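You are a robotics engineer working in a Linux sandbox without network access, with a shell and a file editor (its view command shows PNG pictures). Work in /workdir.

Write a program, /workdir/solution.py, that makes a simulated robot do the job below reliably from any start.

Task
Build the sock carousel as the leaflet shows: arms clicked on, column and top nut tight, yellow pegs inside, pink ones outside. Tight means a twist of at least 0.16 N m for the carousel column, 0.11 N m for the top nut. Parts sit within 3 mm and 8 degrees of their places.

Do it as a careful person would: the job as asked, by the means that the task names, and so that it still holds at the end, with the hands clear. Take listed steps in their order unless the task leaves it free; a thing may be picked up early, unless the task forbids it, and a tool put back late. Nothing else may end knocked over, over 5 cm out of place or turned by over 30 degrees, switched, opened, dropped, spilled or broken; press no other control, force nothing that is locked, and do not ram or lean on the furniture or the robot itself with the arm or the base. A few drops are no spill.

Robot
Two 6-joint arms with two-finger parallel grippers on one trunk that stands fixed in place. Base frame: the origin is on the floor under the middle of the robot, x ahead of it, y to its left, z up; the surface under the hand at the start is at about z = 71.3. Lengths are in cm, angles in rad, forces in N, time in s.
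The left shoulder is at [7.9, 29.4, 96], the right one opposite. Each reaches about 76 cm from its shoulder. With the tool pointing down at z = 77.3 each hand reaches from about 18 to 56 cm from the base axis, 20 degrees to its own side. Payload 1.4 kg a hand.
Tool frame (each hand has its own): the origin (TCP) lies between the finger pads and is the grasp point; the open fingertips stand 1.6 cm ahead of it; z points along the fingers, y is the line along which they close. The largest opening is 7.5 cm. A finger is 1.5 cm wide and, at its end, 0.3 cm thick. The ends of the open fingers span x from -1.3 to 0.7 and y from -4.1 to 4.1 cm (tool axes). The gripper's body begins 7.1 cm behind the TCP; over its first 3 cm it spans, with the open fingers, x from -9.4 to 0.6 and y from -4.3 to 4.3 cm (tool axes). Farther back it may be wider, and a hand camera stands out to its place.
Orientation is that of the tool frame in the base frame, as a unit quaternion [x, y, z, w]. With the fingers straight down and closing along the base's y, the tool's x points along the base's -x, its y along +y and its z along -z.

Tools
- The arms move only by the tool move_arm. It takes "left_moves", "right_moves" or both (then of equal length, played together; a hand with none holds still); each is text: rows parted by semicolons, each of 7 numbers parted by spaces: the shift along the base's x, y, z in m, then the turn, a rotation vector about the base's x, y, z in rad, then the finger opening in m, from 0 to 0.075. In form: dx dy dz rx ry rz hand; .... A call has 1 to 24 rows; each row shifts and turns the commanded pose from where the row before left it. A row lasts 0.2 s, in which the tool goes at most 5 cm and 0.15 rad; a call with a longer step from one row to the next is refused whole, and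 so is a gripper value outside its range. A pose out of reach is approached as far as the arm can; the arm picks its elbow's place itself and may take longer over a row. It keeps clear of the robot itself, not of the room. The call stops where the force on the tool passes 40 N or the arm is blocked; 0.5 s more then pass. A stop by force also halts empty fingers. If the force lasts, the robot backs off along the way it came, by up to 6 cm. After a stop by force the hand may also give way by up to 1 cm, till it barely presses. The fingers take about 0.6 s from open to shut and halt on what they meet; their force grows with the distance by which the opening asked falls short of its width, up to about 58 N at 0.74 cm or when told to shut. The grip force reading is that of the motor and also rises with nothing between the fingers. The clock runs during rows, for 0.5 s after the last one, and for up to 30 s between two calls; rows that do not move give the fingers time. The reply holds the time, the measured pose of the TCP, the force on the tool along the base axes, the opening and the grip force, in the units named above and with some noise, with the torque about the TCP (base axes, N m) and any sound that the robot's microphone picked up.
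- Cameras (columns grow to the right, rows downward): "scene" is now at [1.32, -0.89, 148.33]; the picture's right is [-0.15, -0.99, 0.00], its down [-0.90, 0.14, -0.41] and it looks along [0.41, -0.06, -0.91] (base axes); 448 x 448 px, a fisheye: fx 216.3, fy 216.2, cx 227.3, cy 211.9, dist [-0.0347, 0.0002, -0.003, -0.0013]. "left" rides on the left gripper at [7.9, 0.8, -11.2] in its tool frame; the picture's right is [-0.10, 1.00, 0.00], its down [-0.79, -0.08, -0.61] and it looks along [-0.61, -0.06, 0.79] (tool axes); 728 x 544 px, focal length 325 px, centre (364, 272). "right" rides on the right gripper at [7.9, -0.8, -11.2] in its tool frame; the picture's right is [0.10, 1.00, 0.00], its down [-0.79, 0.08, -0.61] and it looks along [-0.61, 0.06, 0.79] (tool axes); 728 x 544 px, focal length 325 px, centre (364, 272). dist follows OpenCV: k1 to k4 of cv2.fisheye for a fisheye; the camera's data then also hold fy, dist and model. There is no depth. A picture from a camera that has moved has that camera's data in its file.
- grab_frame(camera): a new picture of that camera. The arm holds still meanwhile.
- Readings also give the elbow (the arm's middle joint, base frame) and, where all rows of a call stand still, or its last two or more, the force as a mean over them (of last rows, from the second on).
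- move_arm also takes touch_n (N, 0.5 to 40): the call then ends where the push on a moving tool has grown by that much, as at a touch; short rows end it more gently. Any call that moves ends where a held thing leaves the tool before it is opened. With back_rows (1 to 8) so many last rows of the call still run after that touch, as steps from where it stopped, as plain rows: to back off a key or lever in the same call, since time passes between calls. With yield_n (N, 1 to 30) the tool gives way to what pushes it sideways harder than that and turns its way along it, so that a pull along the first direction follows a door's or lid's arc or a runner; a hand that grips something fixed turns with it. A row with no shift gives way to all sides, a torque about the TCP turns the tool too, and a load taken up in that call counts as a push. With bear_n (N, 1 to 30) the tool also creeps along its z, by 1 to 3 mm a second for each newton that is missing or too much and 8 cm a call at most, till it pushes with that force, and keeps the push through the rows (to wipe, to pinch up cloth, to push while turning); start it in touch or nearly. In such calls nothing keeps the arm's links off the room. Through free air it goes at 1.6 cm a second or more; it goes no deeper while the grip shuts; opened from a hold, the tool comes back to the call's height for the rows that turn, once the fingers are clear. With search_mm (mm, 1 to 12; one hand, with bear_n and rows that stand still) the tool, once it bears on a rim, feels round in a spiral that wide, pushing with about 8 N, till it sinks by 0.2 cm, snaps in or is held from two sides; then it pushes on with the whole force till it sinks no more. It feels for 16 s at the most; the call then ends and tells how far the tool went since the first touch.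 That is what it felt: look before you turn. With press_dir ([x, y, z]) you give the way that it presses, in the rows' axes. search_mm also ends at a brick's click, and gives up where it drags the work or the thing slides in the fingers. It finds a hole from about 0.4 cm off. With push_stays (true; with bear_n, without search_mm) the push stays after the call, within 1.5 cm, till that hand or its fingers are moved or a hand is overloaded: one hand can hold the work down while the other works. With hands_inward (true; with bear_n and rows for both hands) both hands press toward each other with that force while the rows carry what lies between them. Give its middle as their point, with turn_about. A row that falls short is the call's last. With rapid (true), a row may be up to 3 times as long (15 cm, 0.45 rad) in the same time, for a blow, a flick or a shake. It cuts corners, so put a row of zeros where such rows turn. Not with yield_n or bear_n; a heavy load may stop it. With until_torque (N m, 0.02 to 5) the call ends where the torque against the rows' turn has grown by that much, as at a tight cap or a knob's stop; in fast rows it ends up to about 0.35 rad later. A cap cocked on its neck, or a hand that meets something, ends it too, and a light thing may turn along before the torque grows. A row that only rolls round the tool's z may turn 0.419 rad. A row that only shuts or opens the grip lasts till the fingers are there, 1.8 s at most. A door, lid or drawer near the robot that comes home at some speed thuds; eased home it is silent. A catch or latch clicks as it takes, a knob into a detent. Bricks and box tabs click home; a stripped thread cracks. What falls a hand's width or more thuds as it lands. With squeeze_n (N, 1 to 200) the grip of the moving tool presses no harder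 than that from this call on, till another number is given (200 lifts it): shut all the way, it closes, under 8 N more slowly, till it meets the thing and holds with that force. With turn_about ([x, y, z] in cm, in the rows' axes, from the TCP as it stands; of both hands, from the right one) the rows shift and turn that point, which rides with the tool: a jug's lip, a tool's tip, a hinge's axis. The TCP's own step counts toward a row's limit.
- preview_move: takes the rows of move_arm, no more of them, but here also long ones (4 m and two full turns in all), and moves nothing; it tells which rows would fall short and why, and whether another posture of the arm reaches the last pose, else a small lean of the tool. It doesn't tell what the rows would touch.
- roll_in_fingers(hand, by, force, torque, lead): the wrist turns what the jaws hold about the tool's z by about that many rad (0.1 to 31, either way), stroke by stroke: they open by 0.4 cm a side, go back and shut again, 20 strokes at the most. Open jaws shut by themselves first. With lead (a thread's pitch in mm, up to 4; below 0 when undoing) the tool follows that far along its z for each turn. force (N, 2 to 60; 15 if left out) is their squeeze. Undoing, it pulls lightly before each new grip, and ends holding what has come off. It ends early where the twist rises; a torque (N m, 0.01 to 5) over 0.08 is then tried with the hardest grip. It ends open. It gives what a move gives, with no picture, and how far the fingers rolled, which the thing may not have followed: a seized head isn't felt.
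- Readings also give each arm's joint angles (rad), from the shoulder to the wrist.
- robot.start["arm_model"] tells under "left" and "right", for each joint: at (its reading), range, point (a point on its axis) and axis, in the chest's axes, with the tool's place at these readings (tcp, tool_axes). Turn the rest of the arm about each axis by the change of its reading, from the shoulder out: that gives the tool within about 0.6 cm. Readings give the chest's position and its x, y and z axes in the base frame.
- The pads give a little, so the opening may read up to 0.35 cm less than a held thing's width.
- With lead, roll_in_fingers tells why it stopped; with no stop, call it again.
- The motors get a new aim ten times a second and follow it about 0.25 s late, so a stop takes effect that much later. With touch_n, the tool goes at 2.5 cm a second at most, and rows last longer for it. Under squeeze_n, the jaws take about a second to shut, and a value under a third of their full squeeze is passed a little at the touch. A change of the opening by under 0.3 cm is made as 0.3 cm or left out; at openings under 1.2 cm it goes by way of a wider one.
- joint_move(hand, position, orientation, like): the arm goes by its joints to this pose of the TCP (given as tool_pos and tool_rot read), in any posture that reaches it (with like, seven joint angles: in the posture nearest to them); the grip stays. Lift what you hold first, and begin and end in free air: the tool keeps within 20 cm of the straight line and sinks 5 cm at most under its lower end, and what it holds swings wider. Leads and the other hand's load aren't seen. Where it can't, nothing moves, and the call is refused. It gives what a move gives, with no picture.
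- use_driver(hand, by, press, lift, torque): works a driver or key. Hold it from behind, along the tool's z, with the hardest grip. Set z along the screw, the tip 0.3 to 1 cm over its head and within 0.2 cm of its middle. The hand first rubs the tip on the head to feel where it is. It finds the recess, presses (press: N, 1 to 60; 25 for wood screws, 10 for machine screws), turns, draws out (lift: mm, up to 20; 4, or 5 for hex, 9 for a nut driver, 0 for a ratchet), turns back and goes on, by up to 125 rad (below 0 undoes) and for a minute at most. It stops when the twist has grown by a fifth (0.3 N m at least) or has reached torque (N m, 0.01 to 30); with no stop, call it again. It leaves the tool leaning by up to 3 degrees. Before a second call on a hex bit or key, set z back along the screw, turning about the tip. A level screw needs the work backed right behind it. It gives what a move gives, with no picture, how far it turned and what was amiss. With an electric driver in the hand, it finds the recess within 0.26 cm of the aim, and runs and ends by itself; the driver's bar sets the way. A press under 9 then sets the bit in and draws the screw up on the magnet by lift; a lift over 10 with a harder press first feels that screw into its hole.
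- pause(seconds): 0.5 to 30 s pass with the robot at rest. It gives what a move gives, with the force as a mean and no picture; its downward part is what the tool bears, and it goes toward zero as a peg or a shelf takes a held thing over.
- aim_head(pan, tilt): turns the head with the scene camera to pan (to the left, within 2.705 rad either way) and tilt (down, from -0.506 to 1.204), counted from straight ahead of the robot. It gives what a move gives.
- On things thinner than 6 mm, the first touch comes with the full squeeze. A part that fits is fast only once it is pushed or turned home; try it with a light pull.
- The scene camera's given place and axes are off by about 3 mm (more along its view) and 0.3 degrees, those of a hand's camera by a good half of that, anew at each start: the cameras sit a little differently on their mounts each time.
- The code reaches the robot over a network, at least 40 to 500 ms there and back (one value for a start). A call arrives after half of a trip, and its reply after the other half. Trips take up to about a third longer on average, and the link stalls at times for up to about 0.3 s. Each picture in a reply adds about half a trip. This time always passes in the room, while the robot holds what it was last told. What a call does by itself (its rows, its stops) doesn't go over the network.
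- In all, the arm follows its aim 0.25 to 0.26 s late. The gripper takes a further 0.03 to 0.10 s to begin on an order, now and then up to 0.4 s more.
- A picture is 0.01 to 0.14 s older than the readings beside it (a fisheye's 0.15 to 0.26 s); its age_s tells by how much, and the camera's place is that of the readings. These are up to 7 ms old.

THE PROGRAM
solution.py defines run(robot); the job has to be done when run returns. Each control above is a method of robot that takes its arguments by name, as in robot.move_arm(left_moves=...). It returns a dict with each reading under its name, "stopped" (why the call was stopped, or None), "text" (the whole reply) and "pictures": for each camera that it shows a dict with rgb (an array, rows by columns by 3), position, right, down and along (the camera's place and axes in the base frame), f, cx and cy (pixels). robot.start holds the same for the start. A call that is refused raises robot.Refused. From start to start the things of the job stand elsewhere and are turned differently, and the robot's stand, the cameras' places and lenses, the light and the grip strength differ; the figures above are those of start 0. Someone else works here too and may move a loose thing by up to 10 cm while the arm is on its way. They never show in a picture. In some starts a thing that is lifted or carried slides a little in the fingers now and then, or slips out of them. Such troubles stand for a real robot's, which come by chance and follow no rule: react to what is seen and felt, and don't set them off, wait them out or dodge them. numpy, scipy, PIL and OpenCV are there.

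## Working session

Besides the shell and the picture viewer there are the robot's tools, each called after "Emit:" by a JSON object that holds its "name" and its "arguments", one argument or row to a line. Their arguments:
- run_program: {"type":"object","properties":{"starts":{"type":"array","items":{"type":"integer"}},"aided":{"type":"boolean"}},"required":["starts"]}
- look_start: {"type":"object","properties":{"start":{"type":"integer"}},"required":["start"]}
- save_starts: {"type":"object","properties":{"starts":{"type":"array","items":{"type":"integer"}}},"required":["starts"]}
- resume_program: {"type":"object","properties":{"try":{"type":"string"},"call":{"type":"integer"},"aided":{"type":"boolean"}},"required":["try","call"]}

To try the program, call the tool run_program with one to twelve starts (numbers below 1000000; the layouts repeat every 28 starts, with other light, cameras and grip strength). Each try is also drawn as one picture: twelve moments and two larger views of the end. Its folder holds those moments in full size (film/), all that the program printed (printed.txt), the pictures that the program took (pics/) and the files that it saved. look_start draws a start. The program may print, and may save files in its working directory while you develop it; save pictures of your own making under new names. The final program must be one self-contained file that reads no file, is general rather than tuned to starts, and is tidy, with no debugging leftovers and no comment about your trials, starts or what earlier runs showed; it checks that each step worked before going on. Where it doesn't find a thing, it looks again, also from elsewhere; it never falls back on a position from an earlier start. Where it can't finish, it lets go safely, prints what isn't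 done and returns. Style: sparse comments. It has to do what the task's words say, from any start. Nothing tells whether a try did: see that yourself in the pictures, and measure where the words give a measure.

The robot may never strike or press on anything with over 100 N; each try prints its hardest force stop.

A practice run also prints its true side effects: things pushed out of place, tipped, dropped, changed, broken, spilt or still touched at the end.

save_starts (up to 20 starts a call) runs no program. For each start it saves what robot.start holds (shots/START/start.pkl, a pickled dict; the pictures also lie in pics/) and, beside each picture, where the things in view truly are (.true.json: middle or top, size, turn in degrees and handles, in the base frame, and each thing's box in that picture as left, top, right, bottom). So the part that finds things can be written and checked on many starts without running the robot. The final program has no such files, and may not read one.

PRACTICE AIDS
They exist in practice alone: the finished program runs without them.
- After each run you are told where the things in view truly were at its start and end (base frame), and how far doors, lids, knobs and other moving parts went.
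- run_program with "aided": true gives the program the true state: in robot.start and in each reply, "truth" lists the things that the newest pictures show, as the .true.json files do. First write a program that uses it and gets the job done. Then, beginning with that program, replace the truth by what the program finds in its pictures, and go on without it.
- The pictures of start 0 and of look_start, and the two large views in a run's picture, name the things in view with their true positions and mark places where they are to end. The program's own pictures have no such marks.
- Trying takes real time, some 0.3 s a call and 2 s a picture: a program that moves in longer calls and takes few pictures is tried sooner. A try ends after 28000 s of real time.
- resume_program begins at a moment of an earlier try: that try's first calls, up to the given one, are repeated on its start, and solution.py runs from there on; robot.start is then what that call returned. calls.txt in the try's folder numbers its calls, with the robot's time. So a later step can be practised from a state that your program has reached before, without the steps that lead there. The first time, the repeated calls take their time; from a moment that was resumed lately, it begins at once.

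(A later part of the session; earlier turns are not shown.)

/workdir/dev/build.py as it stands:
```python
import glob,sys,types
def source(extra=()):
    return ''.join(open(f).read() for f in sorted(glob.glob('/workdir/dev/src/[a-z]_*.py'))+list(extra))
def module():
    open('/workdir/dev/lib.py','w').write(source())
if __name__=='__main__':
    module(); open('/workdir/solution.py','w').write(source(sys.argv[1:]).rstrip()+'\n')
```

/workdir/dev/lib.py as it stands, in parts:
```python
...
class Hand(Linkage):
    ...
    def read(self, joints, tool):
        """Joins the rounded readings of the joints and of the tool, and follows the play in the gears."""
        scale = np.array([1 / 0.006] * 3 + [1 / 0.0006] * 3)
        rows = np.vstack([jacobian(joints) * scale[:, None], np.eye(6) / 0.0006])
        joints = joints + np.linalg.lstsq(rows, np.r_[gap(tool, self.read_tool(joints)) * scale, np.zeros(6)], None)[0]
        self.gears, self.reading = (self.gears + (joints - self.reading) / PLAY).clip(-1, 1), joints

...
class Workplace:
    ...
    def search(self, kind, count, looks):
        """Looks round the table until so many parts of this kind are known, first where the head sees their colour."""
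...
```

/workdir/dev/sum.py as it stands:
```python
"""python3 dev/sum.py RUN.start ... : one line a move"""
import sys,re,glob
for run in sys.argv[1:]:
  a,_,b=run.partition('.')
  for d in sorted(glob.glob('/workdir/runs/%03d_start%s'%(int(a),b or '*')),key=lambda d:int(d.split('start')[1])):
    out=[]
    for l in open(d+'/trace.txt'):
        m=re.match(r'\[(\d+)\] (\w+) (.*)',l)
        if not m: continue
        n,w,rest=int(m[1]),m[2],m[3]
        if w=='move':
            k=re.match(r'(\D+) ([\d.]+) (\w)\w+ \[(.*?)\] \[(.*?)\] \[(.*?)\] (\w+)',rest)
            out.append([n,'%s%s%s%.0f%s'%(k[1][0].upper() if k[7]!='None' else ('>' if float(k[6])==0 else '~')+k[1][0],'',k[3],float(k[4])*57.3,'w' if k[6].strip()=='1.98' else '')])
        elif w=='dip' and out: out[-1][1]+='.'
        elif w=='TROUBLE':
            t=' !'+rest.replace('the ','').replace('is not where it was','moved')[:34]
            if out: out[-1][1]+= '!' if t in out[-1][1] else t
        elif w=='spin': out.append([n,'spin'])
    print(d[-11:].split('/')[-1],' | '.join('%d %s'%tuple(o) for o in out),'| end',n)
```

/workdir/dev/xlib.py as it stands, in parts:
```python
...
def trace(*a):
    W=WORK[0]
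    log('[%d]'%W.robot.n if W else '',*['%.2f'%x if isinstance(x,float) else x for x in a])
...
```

```bash
cd /workdir && python3 dev/sum.py 51 | cut -c1-1500; cat dev/dips.py; cat dev/replay.py; du -sh runs; df -h /workdir | tail -1
```

```text
051_start0 43 ~cl90 | 67 Cl75 !column is not held properly | 83 ~cl70 | 104 Cl0 !column is not held properly | 114 ~yl25w | 131 Cl0 !column is not held properly | 140 Cl40. | 234 >hl52 !left arm was stopped: stopped in r | 236 >hl52 | 246 ~nl40 | 268 >hl52 | 277 >hl52 | 286 Hl46 !something is in way of hub | 294 Hl46 !hub moved | 297 ~hl46 !hub moved | 313 Hl46 !hub moved | 320 Hl52 !hub moved | 323 Hl46 !hub moved | 332 Hl52 !hub moved | 339 Hl46 !hub moved | end 341
051_start2 45 ~al10 | 64 Cl68. | 159 Hr40. | 188 Al20. | 228 Al10. | 259 Ar20. | 303 spin | 313 Al30....... | 445 Nl52. | 567 Yl20. | 595 Yl20. | 635 Yr20. | 671 Yr40.... | 777 Pr20. | 804 Pl40. | 842 spin | 850 Pr20. | 879 Pr50.... !column has not stayed in its place !column is not to be seen!!!!!!! | end 1387
051_start4 42 ~cl-75 | 62 Cl-50. | 151 Hl20. | 188 Al0.. | 239 Al-15 !arm moved | 245 Al-15 !arm moved | 247 spin | 258 Al-15. | 288 Al10.. | 337 >ar46 | 348 Ar40............. !arm does not go in | 544 Ar40............. !arm does not go in | 718 Ar40............. !arm does not go in | 910 spin | 920 spin | 927 spin | 934 Ar40....... | 1071 Nl30. | 1181 Yl20. | 1215 Yl10. | 1238 Yr20 !yellow peg moved | 1242 Yr40. | 1275 Yr40. | 1322 Pr20 !pink peg moved | 1324 Pl10. | 1361 Pr20.. | 1423 spin | 1433 Pr20. | 1472 spin | 1482 Pr40. !column has not stayed in its place !column is not to be seen!!!!!! | end 1842
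051_start6 45 ~ar30 | 61 ~al10 | 80 Cl-40 !column moved | 86 Cl-50... | 194 Hl20. | 235 Ar40.. | 280 Al30. | 317 Al40....... | 456 spin | 467 ~ar30 | 488 Al10. | 519 >nl52 | 528 ~yl-32 !yellow peg moved | 530 ~yl-27 !yellow peg moved | 532 ~yl-27 !yellow peg moved | 534 ~yr-32w !yellow peg moved | 540 >nl52 | 551 Nl52. !carousel moved !row 1 steps farther than a row can | 623 >nr52 !nut moved | 636 Nr40 !nut moved | 648 Nl20 !nut moved | 662 Nr52 !nut moved | 675 Nl46 !nut moved | 682 Nl46 !nut moved | end 684
051_start8 44 ~cr-70 | 61 Cr-50. | 158 Hr30. | 180 Ar20. | 215 Ar10. | 249 Ar0. | 278 Ar20. | 316 Nr20. | 424 Yr10. | 454 Yr20. | 480 Yr10. | 507 Yr10.. | 541 Pr10. | 570 Pr20..... | 659 Pr20. | 683 Pr10w !pink peg moved | 686 Pr10w !pink peg moved | 689 Pr10w !pink peg moved | 697 Pr30w.. !column has not stayed in its place !column is not to be seen!!!!!!! | end 1023
051_start9 43 ~pr10 | 58 ~yr10 | 74 Cr-50. | 164 Hr20. | 189 Ar20..... | 254 Al0. | 284 Al20.... | 367 spin | 376 Ar30. | 399 Nr20. | 510 Yr20. | 541 Yr10. | 574 Yr30. | 607 Yr30. | 645 Pr10. | 676 Pr20... | 742 Pl30... | 807 spin | 814 Pr10. | end 870
"""python3 dev/dips.py RUN.start first last : the last look before each dip"""
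import sys,re,glob
a,b=sys.argv[1].split('.'); L=open('/workdir/runs/%03d_start%s/trace.txt'%(int(a),b)).read().split('\n')
for i,l in enumerate(L):
    m=re.match(r'\[(\d+)\] dip (.*)',l)
    if m and int(sys.argv[2])<=int(m[1])<=int(sys.argv[3]):
        err=[x for x in L[i-4:i] if 'ERR' in x][-1]; sunk=[x for x in L[i:i+5] if 'sunk' in x]
        print(m[1],re.sub(r' +',' ',L[i-1].split('miss')[1]),err.split('met')[1].split('dz')[0],err.split('lean')[1],'| dip',re.sub(r' +',' ',m[2])[:70],'|',re.sub(r' +',' ',sunk[0].split(']',1)[1]) if sunk else '')
"""from replay import *; W=replay('41', 'state path'): a robot that gives back the logged replies in their order"""
import sys,glob,os; sys.path.insert(0,'/workdir/dev')
import build
exec(build.source(['/workdir/dev/devrun.py','/workdir/dev/xlib.py','/tmp/x.py']))
QUIET=False
from film import runlog,shots,dec
class End(Exception): pass
class Fake:
    class Refused(Exception): pass
    def __init__(s,L,first=0): s.start=L['start']; s.L=[e for e in L['log'] if e['n']>first]; s.k=0
    def __getattr__(s,name):
        def f(**kw):
            if s.k>=len(s.L): raise End()
            e=s.L[s.k]; s.k+=1
            if e['kind']!=name: raise End('call %d: %s, logged %s'%(e['n'],name,e['kind']))
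            if 'r' not in e: raise s.Refused(e['refused'])
            return undo(e)
        return f
def undo(e):
    r=dict(e['r'])
    if r.get('pictures'): r['pictures']={c:dec(p) for c,p in r['pictures'].items()}
    return r
def replay(run,path=None):
    d,L=runlog(run); os.makedirs('/tmp/rep',exist_ok=True); os.chdir('/tmp/rep')
    if path is None: W=WORK[0]=Builder(Logged(Fake(L))); return W
    if isinstance(path,int): path=d+'/state_%d.pkl'%path
    import re; return boot(Fake(L,int(re.findall(r'(\d+)\.pkl',path)[0])),path)[1]
def at(run,path,call):
    """the state at path, with the hands as they were at call, and that call's picture"""
    W=replay(run,path); d,L=runlog(run); pic=None
    for e in L['log']:
        if W.robot.n<e['n']<=call and 'r' in e:
            r=undo(e)
            if e['kind']!='grab_frame':
                for h in W.hands: h.note(r)
            elif e['n']==call:
                c=e['kw']['camera']; h=W.hands[c=='right']; shot=r['pictures'][c]; W.robot.truth=r.get('truth')
                if c=='scene': return W,None,plan_view(shot)
                h.read(h.reading,camera_pose(shot)@inverse(h.mount)); return W,h,h.develop(shot)
def tile(ims,nc,name='/workdir/dev/a.png'):
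    ims=list(ims)
    while len(ims)%nc: ims.append(0*ims[0])
    cv2.imwrite(name,np.vstack([np.hstack(ims[i:i+nc]) for i in range(0,len(ims),nc)]))
def masks(p):
    im=np.uint8(p.rgb[...,::-1]*0.5)
    for k,c in dict(table=(120,60,0),teal=(200,200,0),pink=(180,100,255),yellow=(0,220,220),wood=(30,90,160),white=(255,255,255)).items(): im[p.masks[k]]=c
    im[~p.free]//=3; return im
3.1G	runs
/dev/vda        252G  4.6G   77G   6% /
```

```bash
cd /workdir && python3 dev/dips.py 51.4 348 545 | cut -c1-260; dev/tr 51.4 348 400 220 | head -70
```

```text
371  [ 0.26 -0.48 -0.32 0.22 0.02 0.23]  0.82/52 0.92/789   40 along -0.27 prior -0.33 lat 0.12 | dip 0.05 [-2.1 -3.1 4.9] [([27.6, 23.1, 87.4], 102.0, 0, 86.8)] |  sunk -0.04 [0. 0. 0.]
380  [ 0.09 0.4 0.28 -0.48 -0.33 0.23]  0.77/56 0.93/783   40 along -0.21 prior -0.27 lat 0.08 | dip 0.04 [-2.1 -4. 2.5] [([27.8, 23.1, 87.3], 100.0, 1, 86.7)] |  sunk -0.04 [ 0.02 -0.06 0.03]
399  [ 0.59 -0.76 -0.45 -0.03 -0.34 -0.01]  0.83/71 0.93/778   40 along -0.19 prior -0.26 lat 0.04 | dip 0.08 [-3.1 -5.3 2.1] [([27.5, 23.0, 87.3], 103.0, 1, 86.7)] |  sunk -0.03 [ 0.02 -0.07 0.03]
413  [ 0.31 0.08 -0.52 -0.04 0.1 -0.13]  0.85/51 0.92/793   40 along -0.23 prior -0.29 lat 0.10 | dip 0.06 [-2. -2.9 2.5] [([27.6, 23.1, 87.4], 101.0, 0, 86.8)] |  sunk -0.04 [ 0.01 -0.05 0.02]
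424  [-0.72 -0.31 -0.4 0.22 0.08 -0.03]  0.75/51 0.92/790   40 along -0.29 prior -0.35 lat 0.08 | dip 0.05 [-1.5 -2.3 2.8] [([27.7, 23.2, 87.4], 102.0, 1, 86.8)] |  sunk -0.03 [ 0.02 -0.07 0.03]
438  [-0.18 -0.25 0.62 0.4 -0.06 -0.95]  0.83/70 0.90/796   40 along -0.21 prior -0.27 lat 0.04 | dip 0.08 [-1.7 -4.3 1.8] [([27.4, 23.1, 87.3], 104.0, 1, 86.8)] |  sunk -0.03 [ 0.02 -0.06 0.02]
452  [ 0.62 -0.5 0.39 -0.03 -0.41 -0.19]  0.82/75 0.94/780   40 along -0.30 prior -0.35 lat 0.06 | dip 0.14 [-1.7 -4.2 2.3] [([27.6, 22.9, 87.2], 102.0, 1, 86.6)] |  sunk 0.03 [ 0.02 -0.06 0.02]
468  [-0.9 0.27 0.15 -0.3 -0.05 0.53]  0.80/49 0.92/814   40 along -0.28 prior -0.32 lat 0.08 | dip -0.02 [-3.5 -5.2 2.4] [([27.8, 23.5, 87.4], 100.0, 1, 86.8)] |  sunk -0.04 [-0.01 0.05 -0.02]
481  [ 0.5 0.42 0.37 0.34 -0.1 -0.39]  0.87/54 0.93/787   40 along -0.27 prior -0.33 lat 0.08 | dip 0.15 [-2.7 -4.2 1.6] [([27.8, 22.9, 87.2], 102.0, 1, 86.7)] |  sunk 0.07 [ 0.02 -0.08 0.03]
493  [-0.39 0.73 0.3 0.01 0.17 -0.72]  0.75/48 0.92/813   40 along -0.24 prior -0.31 lat 0.08 | dip 0.03 [-0.9 -3.1 3.5] [([27.7, 23.6, 87.4], 102.0, 1, 86.8)] |  sunk -0.04 [-0.03 0.12 -0.05]
504  [-0.33 -0.18 0.79 -0.17 0.04 0.41]  0.83/51 0.93/793   40 along -0.25 prior -0.30 lat 0.10 | dip 0.07 [ 0.1 -1. 3.7] [([27.7, 23.0, 87.3], 101.0, 0, 86.8)] |  sunk -0.01 [ 0.02 -0.07 0.03]
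517  [-0.18 -0.26 0.53 0.14 0.14 -0.16]  0.78/53 0.93/799   40 along -0.28 prior -0.35 lat 0.03 | dip 0.04 [-2.6 -4.2 3. ] [([27.4, 23.0, 87.4], 102.0, 0, 86.8)] |  sunk -0.03 [ 0. -0.01 0. ]
531  [-0.2 -0.25 -0.34 0.4 -0.09 0.07]  0.79/51 0.91/786   40 along -0.27 prior -0.32 lat 0.08 | dip 0.05 [-3.4 -3.6 1.3] [([27.8, 23.2, 87.3], 102.0, 1, 86.8)] |  sunk -0.04 [ 0.01 -0.05 0.02]
[348] dragged [([69.3, -6.2, 74.5], -2.0, 0, 74.0)]
[348] move arm 2.77 right [0.7] [0.24] [1.8] 2 [68.76 -6.11 74.49]
[371] dip 0.05 [-2.1 -3.1  4.9] [([27.6, 23.1, 87.4], 102.0, 0, 86.8)]
[380] dip 0.04 [-2.1 -4.   2.5] [([27.8, 23.1, 87.3], 100.0, 1, 86.7)]
[399] dip 0.08 [-3.1 -5.3  2.1] [([27.5, 23.0, 87.3], 103.0, 1, 86.7)]
```

```bash
cd /workdir && grep -n -A45 '^\[348\] move' runs/051_start4/trace.txt | cut -c1-220; cat dev/ovs.py; dev/py dev/ovs.py 51.4 "[370,372,467,469]" 2 1
```

```text
200:[348] move arm 2.77 right [0.7] [0.24] [1.8] 2 [68.76 -6.11 74.49]
201-[350] confirm arm 0.99 110.00 0.81 [-0.25  0.02  0.2   0.    0.   -0.  ] [ 0.01  0.   -0.  ]
202-[353] confirm arm 0.99 124.00 0.87 [ 0.07 -0.03 -0.05  0.   -0.   -0.01] [ 0.12 -0.   -0.05]
203-[354] pick miss [ 0.1   0.03  0.14 -0.    0.    0.  ]
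204-[358]    held 0.94 84.00 [-2.38 -0.02  4.23]
205-   [358] met 0.83/59 0.93/757 dz 0.06 spun [0.01 0.04 0.05] [  0.1   0.1 -78.5] [(101.0, 0)] SKEW seen -0.3 true 0 ERR arm lean 40 along -0.27 prior -0.34 lat 0.09
206-[358]    miss [ 3.4  -4.83 -1.04 -0.23 -0.9   3.95]
207-[365]    held 0.94 84.00 [-2.37 -0.02  4.22]
208-   [365] met 0.75/55 0.92/789 dz -0.05 spun [0.05 0.   0.15] [ -0.2  -0.  -78.5] [(101.0, 0)] SKEW seen 1.0 true 1 ERR arm lean 40 along -0.36 prior -0.41 lat 0.14
209-[365]    miss [-0.53 -1.25 -0.41  0.2   0.13  0.6 ]
210-[370]    held 0.95 84.00 [-2.38 -0.03  4.23]
211-   [370] met 0.82/52 0.92/789 dz -0.04 spun [-0.01 -0.01  0.14] [  0.   -0.1 -78.7] [(101.0, 0)] SKEW seen 0.4 true 1 ERR arm lean 40 along -0.27 prior -0.33 lat 0.12
212-[370]    miss [ 0.26 -0.48 -0.32  0.22  0.02  0.23]
213-[371] dip 0.05 [-2.1 -3.1  4.9] [([27.6, 23.1, 87.4], 102.0, 0, 86.8)]
214-   [372] met 0.77/52 0.93/815 dz 0.00 spun [0.01 0.07 0.05] [ -0.9  -0.9 -78.7] [(101.0, 1)] SKEW seen 0.4 true 1 ERR arm lean 40 along -0.16 prior -0.23 lat 0.13
215-[372] sunk -0.04 [0. 0. 0.]
216-[374]    held 0.94 85.00 [-2.39 -0.02  4.24]
217-   [374] met 0.73/51 0.92/775 dz 0.07 spun [0.02 0.04 0.05] [  0.    0.2 -78.9] [(101.0, 0)] SKEW seen 0.5 true 1 ERR arm lean 40 along -0.23 prior -0.31 lat 0.06
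218-[374]    miss [-1.31 -0.48 -1.31  0.08  0.    0.2 ]
219-[379]    held 0.89 84.00 [-2.38 -0.02  4.23]
220-   [379] met 0.77/56 0.93/783 dz -0.03 spun [-0.01  0.01  0.14] [ -0.1  -0.1 -78.8] [(101.0, 0)] SKEW seen -1.4 true -1 ERR arm lean 40 along -0.21 prior -0.27 lat 0.08
221-[379]    miss [ 0.09  0.4   0.28 -0.48 -0.33  0.23]
222-[380] dip 0.04 [-2.1 -4.   2.5] [([27.8, 23.1, 87.3], 100.0, 1, 86.7)]
223-   [381] met 0.84/54 0.94/797 dz -0.06 spun [0.02 0.04 0.14] [ -0.7  -0.5 -78.7] [(101.0, 1)] SKEW seen -1.4 true -1 ERR arm lean 40 along -0.24 prior -0.30 lat 0.08
224-[381] sunk -0.04 [ 0.02 -0.06  0.03]
225-[383]    held 0.93 84.00 [-2.38 -0.02  4.23]
226-   [383] met 0.81/53 0.92/755 dz 0.06 spun [-0.02 -0.02  0.07] [  0.3   0.3 -78.8] [(101.0, 0)] SKEW seen -1.3 true -1 ERR arm lean 40 along -0.19 prior -0.26 lat 0.07
227-[383]    miss [ 2.13 -1.28 -1.42 -0.62 -0.5   1.53]
228-[388]    held 0.85 84.00 [-2.39 -0.02  4.23]
229-   [388] met 0.85/69 0.92/771 dz 0.02 spun [ 0.04 -0.01  0.08] [ -0.    0.2 -78.7] [(101.0, 0)] SKEW seen 2.2 true 2 ERR arm lean 40 along -0.19 prior -0.25 lat 0.05
230-[388]    miss [-0.93  0.02 -1.11  0.17 -0.2  -0.88]
231-[393]    held 0.83 85.00 [-2.39 -0.03  4.23]
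232-   [393] met 0.86/73 0.92/777 dz -0.03 spun [0.03 0.05 0.13] [ -0.2  -0.1 -78.9] [(101.0, 0)] SKEW seen 2.1 true 2 ERR arm lean 40 along -0.19 prior -0.26 lat 0.07
233-[393]    miss [ 0.64  0.4  -0.43  0.18 -0.35 -1.15]
234-[398]    held 0.89 85.00 [-2.39 -0.03  4.23]
235-   [398] met 0.83/71 0.93/778 dz -0.03 spun [ 0.03 -0.01  0.15] [ -0.1  -0.  -78.9] [(101.0, 0)] SKEW seen 1.6 true 2 ERR arm lean 40 along -0.19 prior -0.26 lat 0.04
236-[398]    miss [ 0.59 -0.76 -0.45 -0.03 -0.34 -0.01]
237-[399] dip 0.08 [-3.1 -5.3  2.1] [([27.5, 23.0, 87.3], 103.0, 1, 86.7)]
238-   [400] met 0.83/80 0.94/787 dz -0.01 spun [ 0.03 -0.02  0.07] [ -0.    0.2 -78.8] [(101.0, 0)] SKEW seen 1.7 true 2 ERR arm lean 40 along -0.20 prior -0.27 lat 0.08
239-[400] sunk -0.03 [ 0.02 -0.07  0.03]
240-[402]    held 0.86 84.00 [-2.39 -0.02  4.22]
241-   [402] met 0.87/71 0.93/754 dz 0.05 spun [ 0.03 -0.01  0.09] [  0.1   0.2 -78.9] [(101.0, 0)] SKEW seen 1.7 true 2 ERR arm lean 40 along -0.22 prior -0.28 lat 0.06
242-[402]    miss [ 3.44 -1.98 -1.31 -0.33 -0.58  0.91]
243-[407]    held 0.91 84.00 [-2.37 -0.01  4.22]
244-   [407] met 0.82/53 0.92/788 dz -0.04 spun [-0.01 -0.01  0.16] [ -0.   -0.1 -78.7] [(101.0, 0)] SKEW seen -0.2 true 0 ERR arm lean 40 along -0.21 prior -0.26 lat 0.05
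245-[407]    miss [ 1.59  1.17 -0.42  0.01 -0.   -0.86]
import sys,glob,cv2,numpy as np
d=sorted(glob.glob('/workdir/runs/%03d_start%s'%(int(sys.argv[1].partition('.')[0]),sys.argv[1].partition('.')[2] or '*')))[0]
F=sorted(glob.glob(d+'/ov_*.jpg')); N=[int(f[-8:-4]) for f in F]; print(N)
want=eval(sys.argv[2]); nc=int(sys.argv[3]); sc=float(sys.argv[4])
ims=[cv2.imread(f) for k,(f,n) in enumerate(zip(F,N)) if n in want or k-len(F) in want]
ims=[cv2.resize(i,(int(800*sc),int(740*sc)),interpolation=cv2.INTER_AREA) for i in ims]
while len(ims)%nc: ims.append(0*ims[0])
cv2.imwrite('/workdir/dev/a.png',np.vstack([np.hstack(ims[i:i+nc]) for i in range(0,len(ims),nc)]))
[71, 78, 80, 85, 88, 123, 161, 167, 171, 178, 182, 188, 199, 205, 210, 212, 214, 219, 224, 226, 229, 232, 235, 239, 253, 258, 271, 275, 277, 280, 284, 288, 297, 303, 308, 310, 312, 316, 319, 321, 324, 327, 330, 333, 337, 358, 365, 370, 372, 374, 379, 381, 383, 388, 393, 398, 400, 402, 407, 410, 412, 414, 416, 420, 423, 425, 427, 432, 437, 439, 441, 446, 451, 453, 455, 462, 467, 469, 471, 476, 480, 482, 484, 489, 492, 494, 496, 503, 505, 507, 513, 516, 518, 520, 526, 530, 532, 554, 557, 559, 561, 566, 571, 573, 575, 580, 583, 585, 587, 592, 597, 602, 608, 610, 615, 617, 619, 623, 625, 627, 632, 637, 639, 641, 648, 653, 655, 657, 660, 665, 667, 669, 673, 675, 677, 681, 683, 685, 687, 692, 694, 696, 702, 704, 706, 727, 734, 739, 741, 743, 747, 749, 751, 753, 755, 757, 762, 767, 769, 771, 774, 777, 779, 781, 786, 789, 791, 793, 799, 804, 806, 808, 815, 821, 823, 825, 829, 831, 833, 835, 840, 845, 847, 849, 855, 861, 864, 868, 870, 873, 878, 880, 882, 884, 888, 891, 896, 898, 915, 920, 922, 927, 929, 934, 946, 953, 958, 960, 962, 968, 970, 972, 977, 982, 987, 989, 991, 996, 1001, 1006, 1008, 1010, 1015, 1020, 1025,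 1031, 1033, 1039, 1044, 1047, 1049, 1051, 1056, 1058, 1060, 1063, 1067, 1071, 1086, 1091, 1094, 1096, 1101, 1103, 1163, 1192, 1197, 1200, 1204, 1206, 1215, 1224, 1227, 1229, 1238, 1253, 1259, 1264, 1266, 1275, 1286, 1293, 1300, 1306, 1312, 1322, 1338, 1342, 1346, 1348, 1350, 1361, 1372, 1376, 1381, 1386, 1388, 1390, 1395, 1399, 1404, 1410, 1423, 1428, 1433, 1444, 1449, 1454, 1456, 1458, 1472, 1477, 1482, 1493, 1497, 1502, 1504, 1517, 1519, 1524, 1529, 1534, 1536, 1538]
```

View /workdir/dev/a.png

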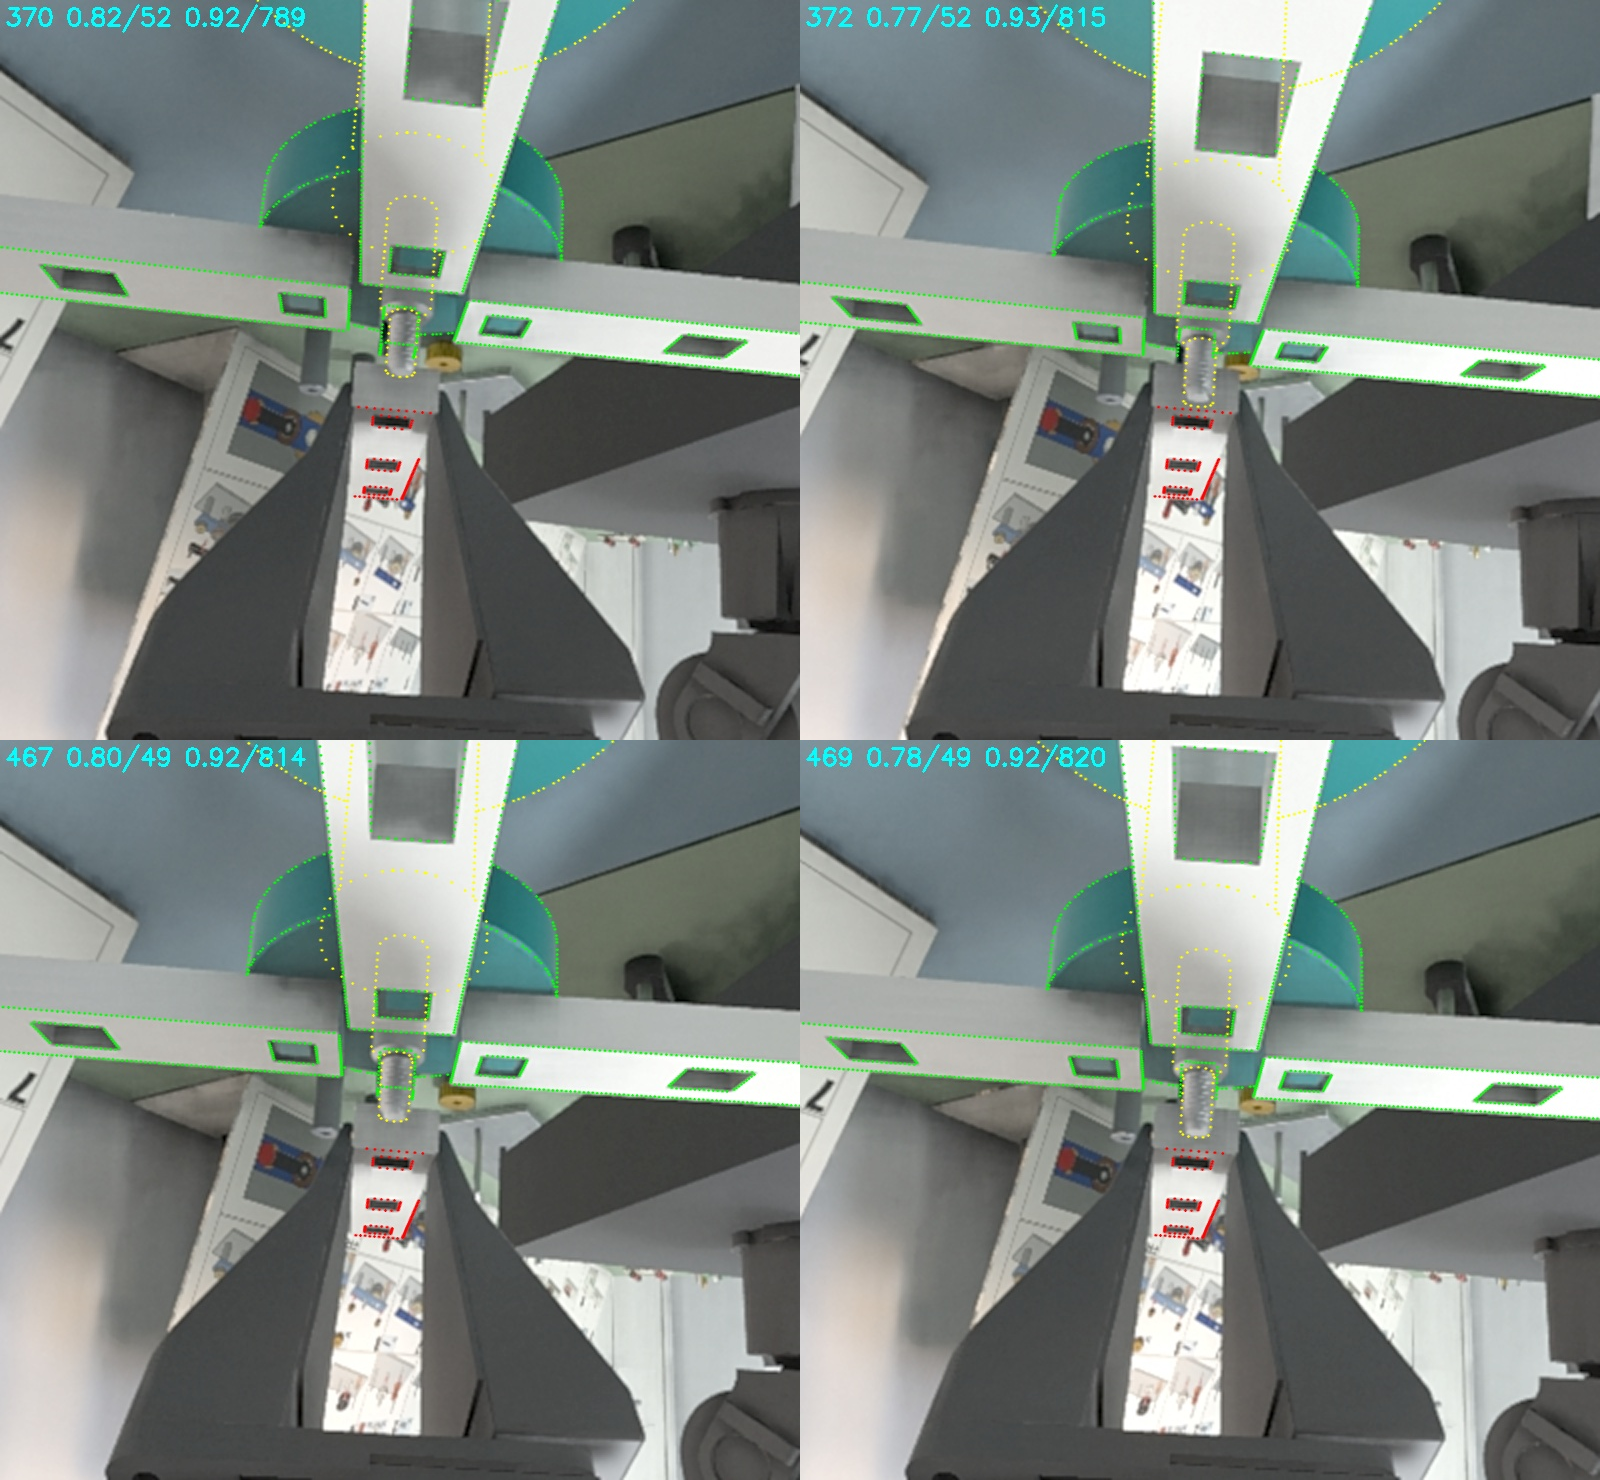

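```bash
cd /workdir && cat > dev/dips2.py <<'EOF'
"""true offsets at each arm dip"""
import sys,re,glob,numpy as np
for run in sys.argv[1:]:
    a,b=run.split('.'); L=open('/workdir/runs/%03d_start%s/trace.txt'%(int(a),b)).read().split('\n'); hand=''
    for i,l in enumerate(L):
        m=re.match(r'\[(\d+)\] move (.*?) [\d.]+ (left|right)',l)
        if m: hand=m[3][0]; kind=m[2]; first=True
        m=re.match(r'\[(\d+)\] dip (\S+) \[(.*?)\]',l)
        if m:
            err=[x for x in L[i-4:i] if 'ERR' in x][-1]; after=[x for x in L[i:i+4] if 'ERR' in x]; sunk=[x for x in L[i:i+5] if 'sunk' in x]
            if not sunk: continue
            if first: print('\n'+run,m[1],kind,hand,err.split('lean')[1],end=' :'); first=False
            tilt=re.search(r'\[\(\S+ (\d+)\)\]',after[0])
            print(' (%s s%s F%.0f t%s)'%(m[2],sunk[0].split()[2],float(m[3].split()[2]),tilt[1] if tilt else ''),end='')
EOF
python3 dev/dips2.py 51.2 51.4 51.6 51.8 51.9 | cut -c1-250
```

```text
51.2 85 column l  68 along -0.09 prior -0.12 lat 0.01 : (0.64 s0.64 F1 t0)
51.2 182 hub r  40 along 0.19 prior 0.22 lat 0.03 : (1.11 s1.10 F2 t1)
51.2 210 arm l  20 along -0.14 prior -0.16 lat 0.04 : (0.68 s0.74 F6 t1)
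51.2 250 arm l  10 along -0.11 prior -0.11 lat 0.04 : (0.71 s0.73 F4 t4)
51.2 283 arm r  20 along -0.20 prior -0.32 lat 0.09 : (0.80 s0.72 F3 t3)
51.2 338 arm l  30 along -0.05 prior -0.13 lat 0.09 : (0.18 s0.13 F8 t1) (-0.04 s0.02 F11 t0) (0.12 s0.10 F9 t0) (0.00 s0.03 F10 t0) (0.09 s0.08 F6 t0) (0.03 s0.03 F11 t0) (0.70 s0.77 F2 t1)
51.2 475 nut l  52 along 0.13 prior 0.08 lat 0.09 : (0.60 s0.46 F-0 t0)
51.2 584 yellow peg l  20 along -0.09 prior -0.12 lat 0.08 : (0.53 s0.45 F4 t1)
51.2 624 yellow peg l  20 along -0.10 prior -0.13 lat 0.12 : (0.53 s0.46 F4 t1)
51.2 660 yellow peg r  20 along -0.18 prior -0.26 lat 0.04 : (0.47 s0.50 F3 t1)
51.2 706 yellow peg r  40 along -0.53 prior -0.49 lat 0.17 : (0.05 s-0.10 F1 t1) (-0.02 s0.02 F2 t1) (-0.01 s-0.12 F2 t1) (0.58 s0.47 F3 t1)
51.2 794 pink peg r  20 along -0.24 prior -0.32 lat 0.03 : (0.52 s0.42 F3 t1)
51.2 830 pink peg l  40 along -0.08 prior -0.09 lat 0.05 : (0.57 s0.35 F4 t1)
51.2 868 pink peg r  20 along -0.23 prior -0.28 lat 0.08 : (0.49 s0.33 F5 t1)
51.2 909 pink peg r  50 along -0.17 prior -0.01 lat 0.17 : (0.27 s0.10 F2 t1) (0.10 s0.29 F-0 t1) (0.02 s0.07 F2 t1) (0.54 s0.57 F2 t1)
51.4 79 column l  -50 along 0.12 prior 0.05 lat 0.20 : (0.77 s0.69 F3 t0)
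51.4 181 hub l  20 along -0.23 prior -0.16 lat 0.05 : (0.85 s0.81 F-1 t2)
51.4 211 arm l  0 along -0.44 prior -0.58 lat 0.08 : (-0.29 s-0.42 F11 t0) (0.76 s0.41 F1 t2)
51.4 276 arm l  -15 along -0.20 prior -0.40 lat 0.06 : (0.51 s0.43 F3 t2)
51.4 309 arm l  10 along -0.49 prior -0.59 lat 0.09 : (-0.25 s-0.33 F10 t3) (0.75 s0.49 F0 t2)
51.4 371 arm r  40 along -0.27 prior -0.33 lat 0.12 : (0.05 s-0.04 F5 t1) (0.04 s-0.04 F2 t1) (0.08 s-0.03 F2 t0) (0.06 s-0.04 F2 t1) (0.05 s-0.03 F3 t0) (0.08 s-0.03 F2 t0) (0.14 s0.03 F2 t0) (-0.02 s-0.04 F2 t0) (0.15 s0.07 F2 t0) (0.03 s-0.04 F4 t
51.4 558 arm r  40 along -0.33 prior -0.38 lat 0.06 : (0.04 s-0.04 F4 t0) (0.08 s-0.04 F2 t0) (0.06 s-0.04 F3 t0) (0.07 s-0.05 F3 t0) (0.06 s-0.04 F4 t0) (0.05 s-0.04 F4 t0) (0.10 s0.01 F2 t0) (-0.02 s-0.04 F2 t0) (0.05 s-0.00 F3 t0) (0.07 s-0.03 F1 
51.4 740 arm r  40 along -0.16 prior -0.22 lat 0.06 : (-0.03 s-0.02 F3 t0) (0.05 s-0.02 F4 t0) (0.07 s-0.02 F3 t0) (0.05 s-0.02 F2 t1) (0.01 s-0.02 F3 t0) (0.05 s-0.03 F3 t0) (0.10 s0.05 F4 t0) (-0.01 s-0.02 F3 t0) (0.11 s0.04 F4 t0) (0.00 s-0.02 F3 
51.4 959 arm r  40 along -0.15 prior -0.21 lat 0.12 : (0.09 s0.07 F6 t2) (-0.04 s-0.00 F3 t0) (0.02 s-0.00 F3 t0) (0.04 s0.01 F3 t0) (0.03 s-0.00 F4 t0) (0.02 s-0.00 F3 t0) (0.76 s0.78 F1 t2)
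51.4 1095 nut l  30 along 0.12 prior -0.01 lat 0.09 : (0.66 s0.65 F2 t0)
51.4 1205 yellow peg l  20 along 0.38 prior 0.35 lat 0.06 : (0.89 s0.69 F2 t1)
51.4 1228 yellow peg l  10 along 0.11 prior 0.04 lat 0.11 : (0.81 s0.67 F2 t1)
51.4 1265 yellow peg r  40 along 0.17 prior 0.18 lat 0.04 : (0.60 s0.60 F0 t1)
51.4 1311 yellow peg r  40 along -0.24 prior -0.32 lat 0.11 : (0.38 s0.31 F0 t1)
51.4 1349 pink peg l  10 along -0.39 prior -0.40 lat 0.12 : (0.52 s0.31 F2 t1)
51.4 1387 pink peg r  20 along -0.41 prior -0.39 lat 0.22 : (-0.00 s-0.22 F4 t1) (0.59 s0.24 F2 t1)
51.4 1457 pink peg r  20 along -0.23 prior -0.21 lat 0.09 : (0.53 s0.30 F3 t1)
51.4 1503 pink peg r  40 along -0.15 prior -0.14 lat 0.12 : (0.54 s0.43 F2 t1)
51.6 100 column l  -50 along 0.08 prior 0.06 lat 0.02 : (0.15 s0.15 F5 t0) (0.06 s0.18 F7 t0) (0.88 s1.08 F2 t0)
51.6 229 hub l  20 along -0.16 prior -0.17 lat 0.09 : (0.73 s0.78 F0 t4)
51.6 258 arm r  40 along -0.42 prior -0.47 lat 0.12 : (-0.10 s-0.15 F3 t1) (0.72 s0.67 F-1 t1)
51.6 305 arm l  30 along -0.09 prior -0.16 lat 0.03 : (0.71 s0.74 F4 t5)
51.6 340 arm l  40 along -0.04 prior -0.09 lat 0.05 : (0.39 s0.14 F7 t0) (-0.01 s0.00 F12 t0) (0.15 s0.09 F11 t0) (-0.00 s-0.00 F11 t0) (0.14 s0.09 F9 t0) (0.00 s0.00 F12 t0) (0.72 s0.71 F3 t2)
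51.6 507 arm l  10 along -0.02 prior -0.04 lat 0.04 : (0.75 s0.64 F4 t3)
51.6 591 nut l  52 along 0.13 prior 0.13 lat 0.10 : (-0.41 s-0.49 F16 t0)
51.8 80 column r  -50 along -0.07 prior -0.09 lat 0.08 : (0.51 s0.45 F2 t0)
51.8 174 hub r  30 along -0.02 prior 0.04 lat 0.05 : (0.83 s0.85 F1 t1)
51.8 200 arm r  20 along -0.11 prior -0.12 lat 0.04 : (0.69 s0.68 F2 t1)
51.8 240 arm r  10 along -0.19 prior -0.24 lat 0.10 : (0.73 s0.62 F2 t0)
51.8 261 arm r  0 along -0.10 prior -0.17 lat 0.07 : (0.75 s0.72 F4 t1)
51.8 299 arm r  20 along -0.03 prior -0.03 lat 0.06 : (0.62 s0.63 F2 t0)
51.8 332 nut r  20 along 0.07 prior 0.12 lat 0.09 : (0.53 s0.50 F2 t0)
51.8 442 yellow peg r  10 along 0.04 prior -0.03 lat 0.07 : (0.60 s0.52 F4 t1)
51.8 470 yellow peg r  20 along -0.05 prior -0.15 lat 0.07 : (0.64 s0.53 F3 t1)
51.8 495 yellow peg r  10 along 0.14 prior 0.04 lat 0.11 : (0.62 s0.57 F3 t1)
51.8 521 yellow peg r  10 along 0.09 prior 0.02 lat 0.03 : (0.21 s0.08 F6 t1) (0.69 s0.61 F-1 t1)
51.8 556 pink peg r  10 along -0.07 prior -0.02 lat 0.13 : (0.62 s0.42 F3 t1)
51.8 587 pink peg r  20 along -0.06 prior -0.07 lat 0.11 : (0.26 s0.27 F-2 t0) (0.30 s0.45 F2 t1) (0.00 s0.02 F1 t1) (0.17 s0.00 F2 t1) (0.71 s0.40 F2 t1)
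51.8 672 pink peg r  20 along -0.01 prior 0.00 lat 0.07 : (0.65 s0.48 F2 t1)
51.8 718 pink peg r  30 along -0.17 prior -0.21 lat 0.09 : (0.14 s-0.08 F4 t1) (0.57 s0.38 F1 t1)
51.9 95 column r  -50 along -0.12 prior -0.14 lat 0.06 : (0.68 s0.65 F-0 t0)
51.9 183 hub r  20 along -0.06 prior 0.03 lat 0.06 : (0.99 s0.98 F-0 t2)
51.9 207 arm r  20 along -0.15 prior -0.24 lat 0.01 : (0.08 s0.00 F3 t0) (0.02 s0.02 F2 t0) (0.07 s0.03 F2 t0) (-0.07 s-0.04 F2 t1) (0.69 s0.67 F1 t1)
51.9 276 arm l  0 along -0.23 prior -0.36 lat 0.06 : (0.53 s0.53 F3 t3)
51.9 304 arm l  20 along -0.34 prior -0.43 lat 0.05 : (-0.04 s-0.15 F4 t3) (0.20 s-0.04 F3 t3) (-0.02 s-0.14 F5 t2) (0.87 s0.67 F3 t2)
51.9 390 arm r  30 along -0.06 prior -0.06 lat 0.04 : (0.66 s0.66 F2 t0)
51.9 418 nut r  20 along 0.06 prior 0.03 lat 0.05 : (0.54 s0.54 F1 t0)
51.9 531 yellow peg r  20 along -0.03 prior -0.11 lat 0.07 : (0.48 s0.43 F2 t1)
51.9 563 yellow peg r  10 along 0.06 prior 0.04 lat 0.10 : (0.66 s0.50 F3 t1)
51.9 596 yellow peg r  30 along -0.05 prior -0.07 lat 0.08 : (0.53 s0.43 F4 t1)
51.9 629 yellow peg r  30 along -0.05 prior -0.14 lat 0.11 : (0.44 s0.36 F1 t1)
51.9 666 pink peg r  10 along -0.26 prior -0.23 lat 0.20 : (0.51 s0.41 F1 t1)
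51.9 704 pink peg r  20 along -0.14 prior -0.15 lat 0.03 : (0.42 s0.25 F3 t1) (-0.02 s-0.17 F3 t1) (0.59 s0.28 F2 t1)
51.9 766 pink peg l  30 along -0.41 prior -0.49 lat 0.09 : (0.34 s0.13 F-0 t1) (0.07 s-0.27 F3 t1) (0.52 s0.14 F2 t1)
51.9 833 pink peg r  10 along -0.23 prior -0.28 lat 0.11 : (0.45 s0.33 F3 t1)
```

```bash
cd /workdir && python3 dev/dips.py 51.2 313 445 | cut -c1-230; python3 dev/dips.py 51.6 317 456 | cut -c1-230;  grep -n -A32 '^\[313\] move' runs/051_start2/trace.txt | cut -c1-200 | grep -v held; dev/py dev/ovs.py 51.2 "[337,339]" 2 1 >/dev/null
```

```text
338  [ 0.01 0.61 0.07 0.47 -0.19 0.68]  0.87/53 0.97/265   30 along -0.05 prior -0.13 lat 0.09 | dip 0.18 [-2.9 1.7 8. ] [([28.2, 22.5, 87.2], 92.0, 1, 86.6)] |  sunk 0.13 [0. 0. 0.]
358  [ 0.53 1.03 0.27 0.04 -0.75 -0.22]  0.94/84 0.96/277   30 along -0.11 prior -0.19 lat 0.11 | dip -0.04 [-3.7 3.1 10.9] [([28.2, 22.2, 87.2], 94.0, 3, 86.4)] |  sunk 0.02 [-0.01 -0.19 -0.1 ]
369  [ 0.39 0.25 0.12 0.14 -0.03 0.3 ]  0.87/54 0.95/272   30 along -0.01 prior -0.08 lat 0.07 | dip 0.12 [-3.8 1.8 8.8] [([28.1, 22.4, 87.3], 94.0, 1, 86.7)] |  sunk 0.10 [-0. -0.02 -0.01]
381  [-0.25 0.51 0.02 0.31 -0. 0.09]  0.88/50 0.96/274   30 along 0.01 prior -0.05 lat 0.06 | dip 0.00 [-3.8 1.5 10.5] [([28.2, 22.3, 87.3], 94.0, 1, 86.8)] |  sunk 0.03 [-0. -0.16 -0.09]
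400  [-0.62 0.88 -0.25 -0.41 0.39 0.24]  0.91/79 0.96/268   30 along 0.01 prior -0.04 lat 0.04 | dip 0.09 [-3.4 2.7 6.1] [([28.2, 22.4, 87.3], 93.0, 3, 86.7)] |  sunk 0.08 [-0. -0.05 -0.03]
416  [-0.45 0.91 0.06 0.28 -0.1 -0.12]  0.89/84 0.96/278   30 along -0.03 prior -0.08 lat 0.04 | dip 0.03 [-3.8 1.6 10.9] [([28.2, 22.2, 87.3], 94.0, 1, 86.8)] |  sunk 0.03 [-0.01 -0.12 -0.07]
431  [-0.19 0.61 0.29 0.28 -0.08 0.24]  0.90/53 0.96/269   30 along 0.01 prior -0.05 lat 0.03 | dip 0.70 [0.3 0.2 1.6] [([28.1, 22.5, 86.6], 93.0, 2, 86.1)] |  sunk 0.77 [-0. -0.04 -0.02]
340  [-0.62 -0.09 0.23 -0.41 -0.7 -0.31]  0.87/121 0.88/195   40 along -0.04 prior -0.09 lat 0.05 | dip 0.39 [-2.5 1. 7. ] [([21.2, 17.9, 87.2], -141.0, 1, 86.7)] |  sunk 0.14 [0. 0. 0.]
355  [ 0.63 0.05 0.02 -0.18 -0.38 -0.23]  0.86/124 0.84/191   40 along -0.01 prior -0.06 lat 0.08 | dip -0.01 [-3.6 0. 11.9] [([21.5, 18.3, 87.2], -145.0, 4, 86.5)] |  sunk 0.00 [ 0.23 0.16 -0.09]
370  [ 0.07 0.06 -0.05 -0.27 -0.11 -0.44]  0.84/124 0.85/195   40 along -0.05 prior -0.08 lat 0.04 | dip 0.15 [-4.3 -0.2 11.1] [([21.0, 18.2, 87.2], -145.0, 3, 86.6)] |  sunk 0.09 [ 0. 0. -0.]
390  [-0.14 0.14 0.19 -0.3 -0.74 -0.47]  0.86/126 0.85/190   40 along -0.08 prior -0.12 lat 0.07 | dip -0.00 [-3.8 0.4 10.8] [([21.2, 18.3, 87.2], -145.0, 4, 86.4)] |  sunk -0.00 [ 0.15 0.09 -0.06]
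402  [ 0.3 -0.32 0.18 -0.48 -0.72 -0.32]  0.83/124 0.81/189   40 along -0.09 prior -0.13 lat 0.04 | dip 0.14 [-3.5 -0.5 9. ] [([21.1, 18.1, 87.1], -145.0, 3, 86.3)] |  sunk 0.09 [-0. -0. 0.]
415  [ 0.27 0.67 0.12 -0.03 -0.61 -0.6 ]  0.88/122 0.84/188   40 along -0.10 prior -0.14 lat 0.04 | dip 0.00 [-3.8 -0.3 11.6] [([21.3, 18.4, 87.2], -146.0, 4, 86.4)] |  sunk 0.00 [ 0.16 0.1 -0.06]
430  [-0.4 -0.19 0.2 -0.39 -0.61 -0.49]  0.85/128 0.83/193   40 along -0.08 prior -0.12 lat 0.12 | dip 0.72 [-0.4 0.1 2.9] [([21.0, 18.1, 86.5], -144.0, 3, 85.9)] |  sunk 0.71 [ 0. 0. -0.]
173:[313] move arm 3.76 left [0.52] [1.04] [1.8] 0 [33.29 -7.88 74.5 ]
174-[315] confirm arm 0.99 142.00 0.99 [ 0.15 -0.19  0.18  0.    0.    0.  ] [-0.  0.  0.]
175-[317] confirm arm 0.97 182.00 0.99 [-0.24  0.29 -0.18  0.    0.   -0.  ] [ 0.08 -0.18 -0.18]
176-[318] pick miss [ 0.09 -0.08 -0.04 -0.   -0.   -0.  ]
178-   [322] met 0.97/71 0.96/260 dz -0.20 spun [-0.01  0.    0.07] [ 0.   0.6 95.1] [(-83.0, 0)] SKEW seen -0.1 true -2 ERR arm lean 30 along -0.00 prior -0.09 lat 0.11
179-[322]    miss [ -4.27 -10.63  -3.45  -0.18  -0.32   8.51]
181-   [327] met 0.87/53 0.95/273 dz -0.16 spun [ 0.02 -0.01  0.07] [ 0.2  0.4 94.9] [(-83.0, 0)] SKEW seen -1.3 true -3 ERR arm lean 30 along -0.05 prior -0.13 lat 0.07
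182-[327]    miss [-1.98  0.89  0.24  0.22 -0.06 -0.19]
184-   [332] met 0.92/67 0.96/267 dz -0.15 spun [-0.01 -0.02  0.07] [ 0.1  0.4 94.9] [(-83.0, 0)] SKEW seen -1.9 true -4 ERR arm lean 30 along -0.04 prior -0.13 lat 0.04
185-[332]    miss [ 0.03 -0.59  0.08  0.24 -0.24  1.22]
187-   [337] met 0.87/53 0.97/265 dz -0.15 spun [ 0.   -0.01  0.08] [ 0.2  0.4 94.9] [(-83.0, 0)] SKEW seen -3.0 true -5 ERR arm lean 30 along -0.05 prior -0.13 lat 0.09
188-[337]    miss [ 0.01  0.61  0.07  0.47 -0.19  0.68]
189-[338] dip 0.18 [-2.9  1.7  8. ] [([28.2, 22.5, 87.2], 92.0, 1, 86.6)]
190-   [339] met 0.90/122 0.95/268 dz -0.21 spun [-0.01  0.01  0.11] [-0.8  1.4 94.8] [(-83.0, 1)] SKEW seen -2.9 true -5 ERR arm lean 30 along -0.09 prior -0.16 lat 0.10
191-[339] sunk 0.13 [0. 0. 0.]
193-   [341] met 0.92/72 0.96/261 dz -0.14 spun [-0.01 -0.04  0.07] [-0.   0.6 95. ] [(-83.0, 0)] SKEW seen -3.1 true -5 ERR arm lean 30 along -0.09 prior -0.18 lat 0.12
194-[341]    miss [-5.25 -3.45 -1.24 -0.1  -0.03  3.95]
196-   [347] met 0.91/94 0.96/276 dz -0.16 spun [-0.02 -0.04  0.08] [ 0.1  0.3 95. ] [(-83.0, 0)] SKEW seen -1.7 true -3 ERR arm lean 30 along -0.05 prior -0.14 lat 0.06
197-[347]    miss [ 1.84  0.12  0.19  0.01 -0.87  0.55]
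199-   [352] met 0.91/89 0.97/273 dz -0.15 spun [-0.02 -0.02  0.09] [ 0.1  0.3 94.9] [(-83.0, 0)] SKEW seen -1.4 true -3 ERR arm lean 30 along -0.07 prior -0.16 lat 0.10
200-[352]    miss [-0.74  0.9   0.35  0.01 -0.67 -0.18]
202-   [357] met 0.94/84 0.96/277 dz -0.17 spun [ 0.   -0.04  0.09] [ 0.2  0.3 95.1] [(-83.0, 0)] SKEW seen -1.5 true -3 ERR arm lean 30 along -0.11 prior -0.19 lat 0.11
203-[357]    miss [ 0.53  1.03  0.27  0.04 -0.75 -0.22]
204-[358] dip -0.04 [-3.7  3.1 10.9] [([28.2, 22.2, 87.2], 94.0, 3, 86.4)]
205-   [359] met 0.90/113 0.95/277 dz -0.22 spun [-0.01 -0.05  0.08] [ 0.2  0.3 94.7] [(-83.0, 0)] SKEW seen -0.7 true -2 ERR arm lean 30 along -0.03 prior -0.12 lat 0.06
```

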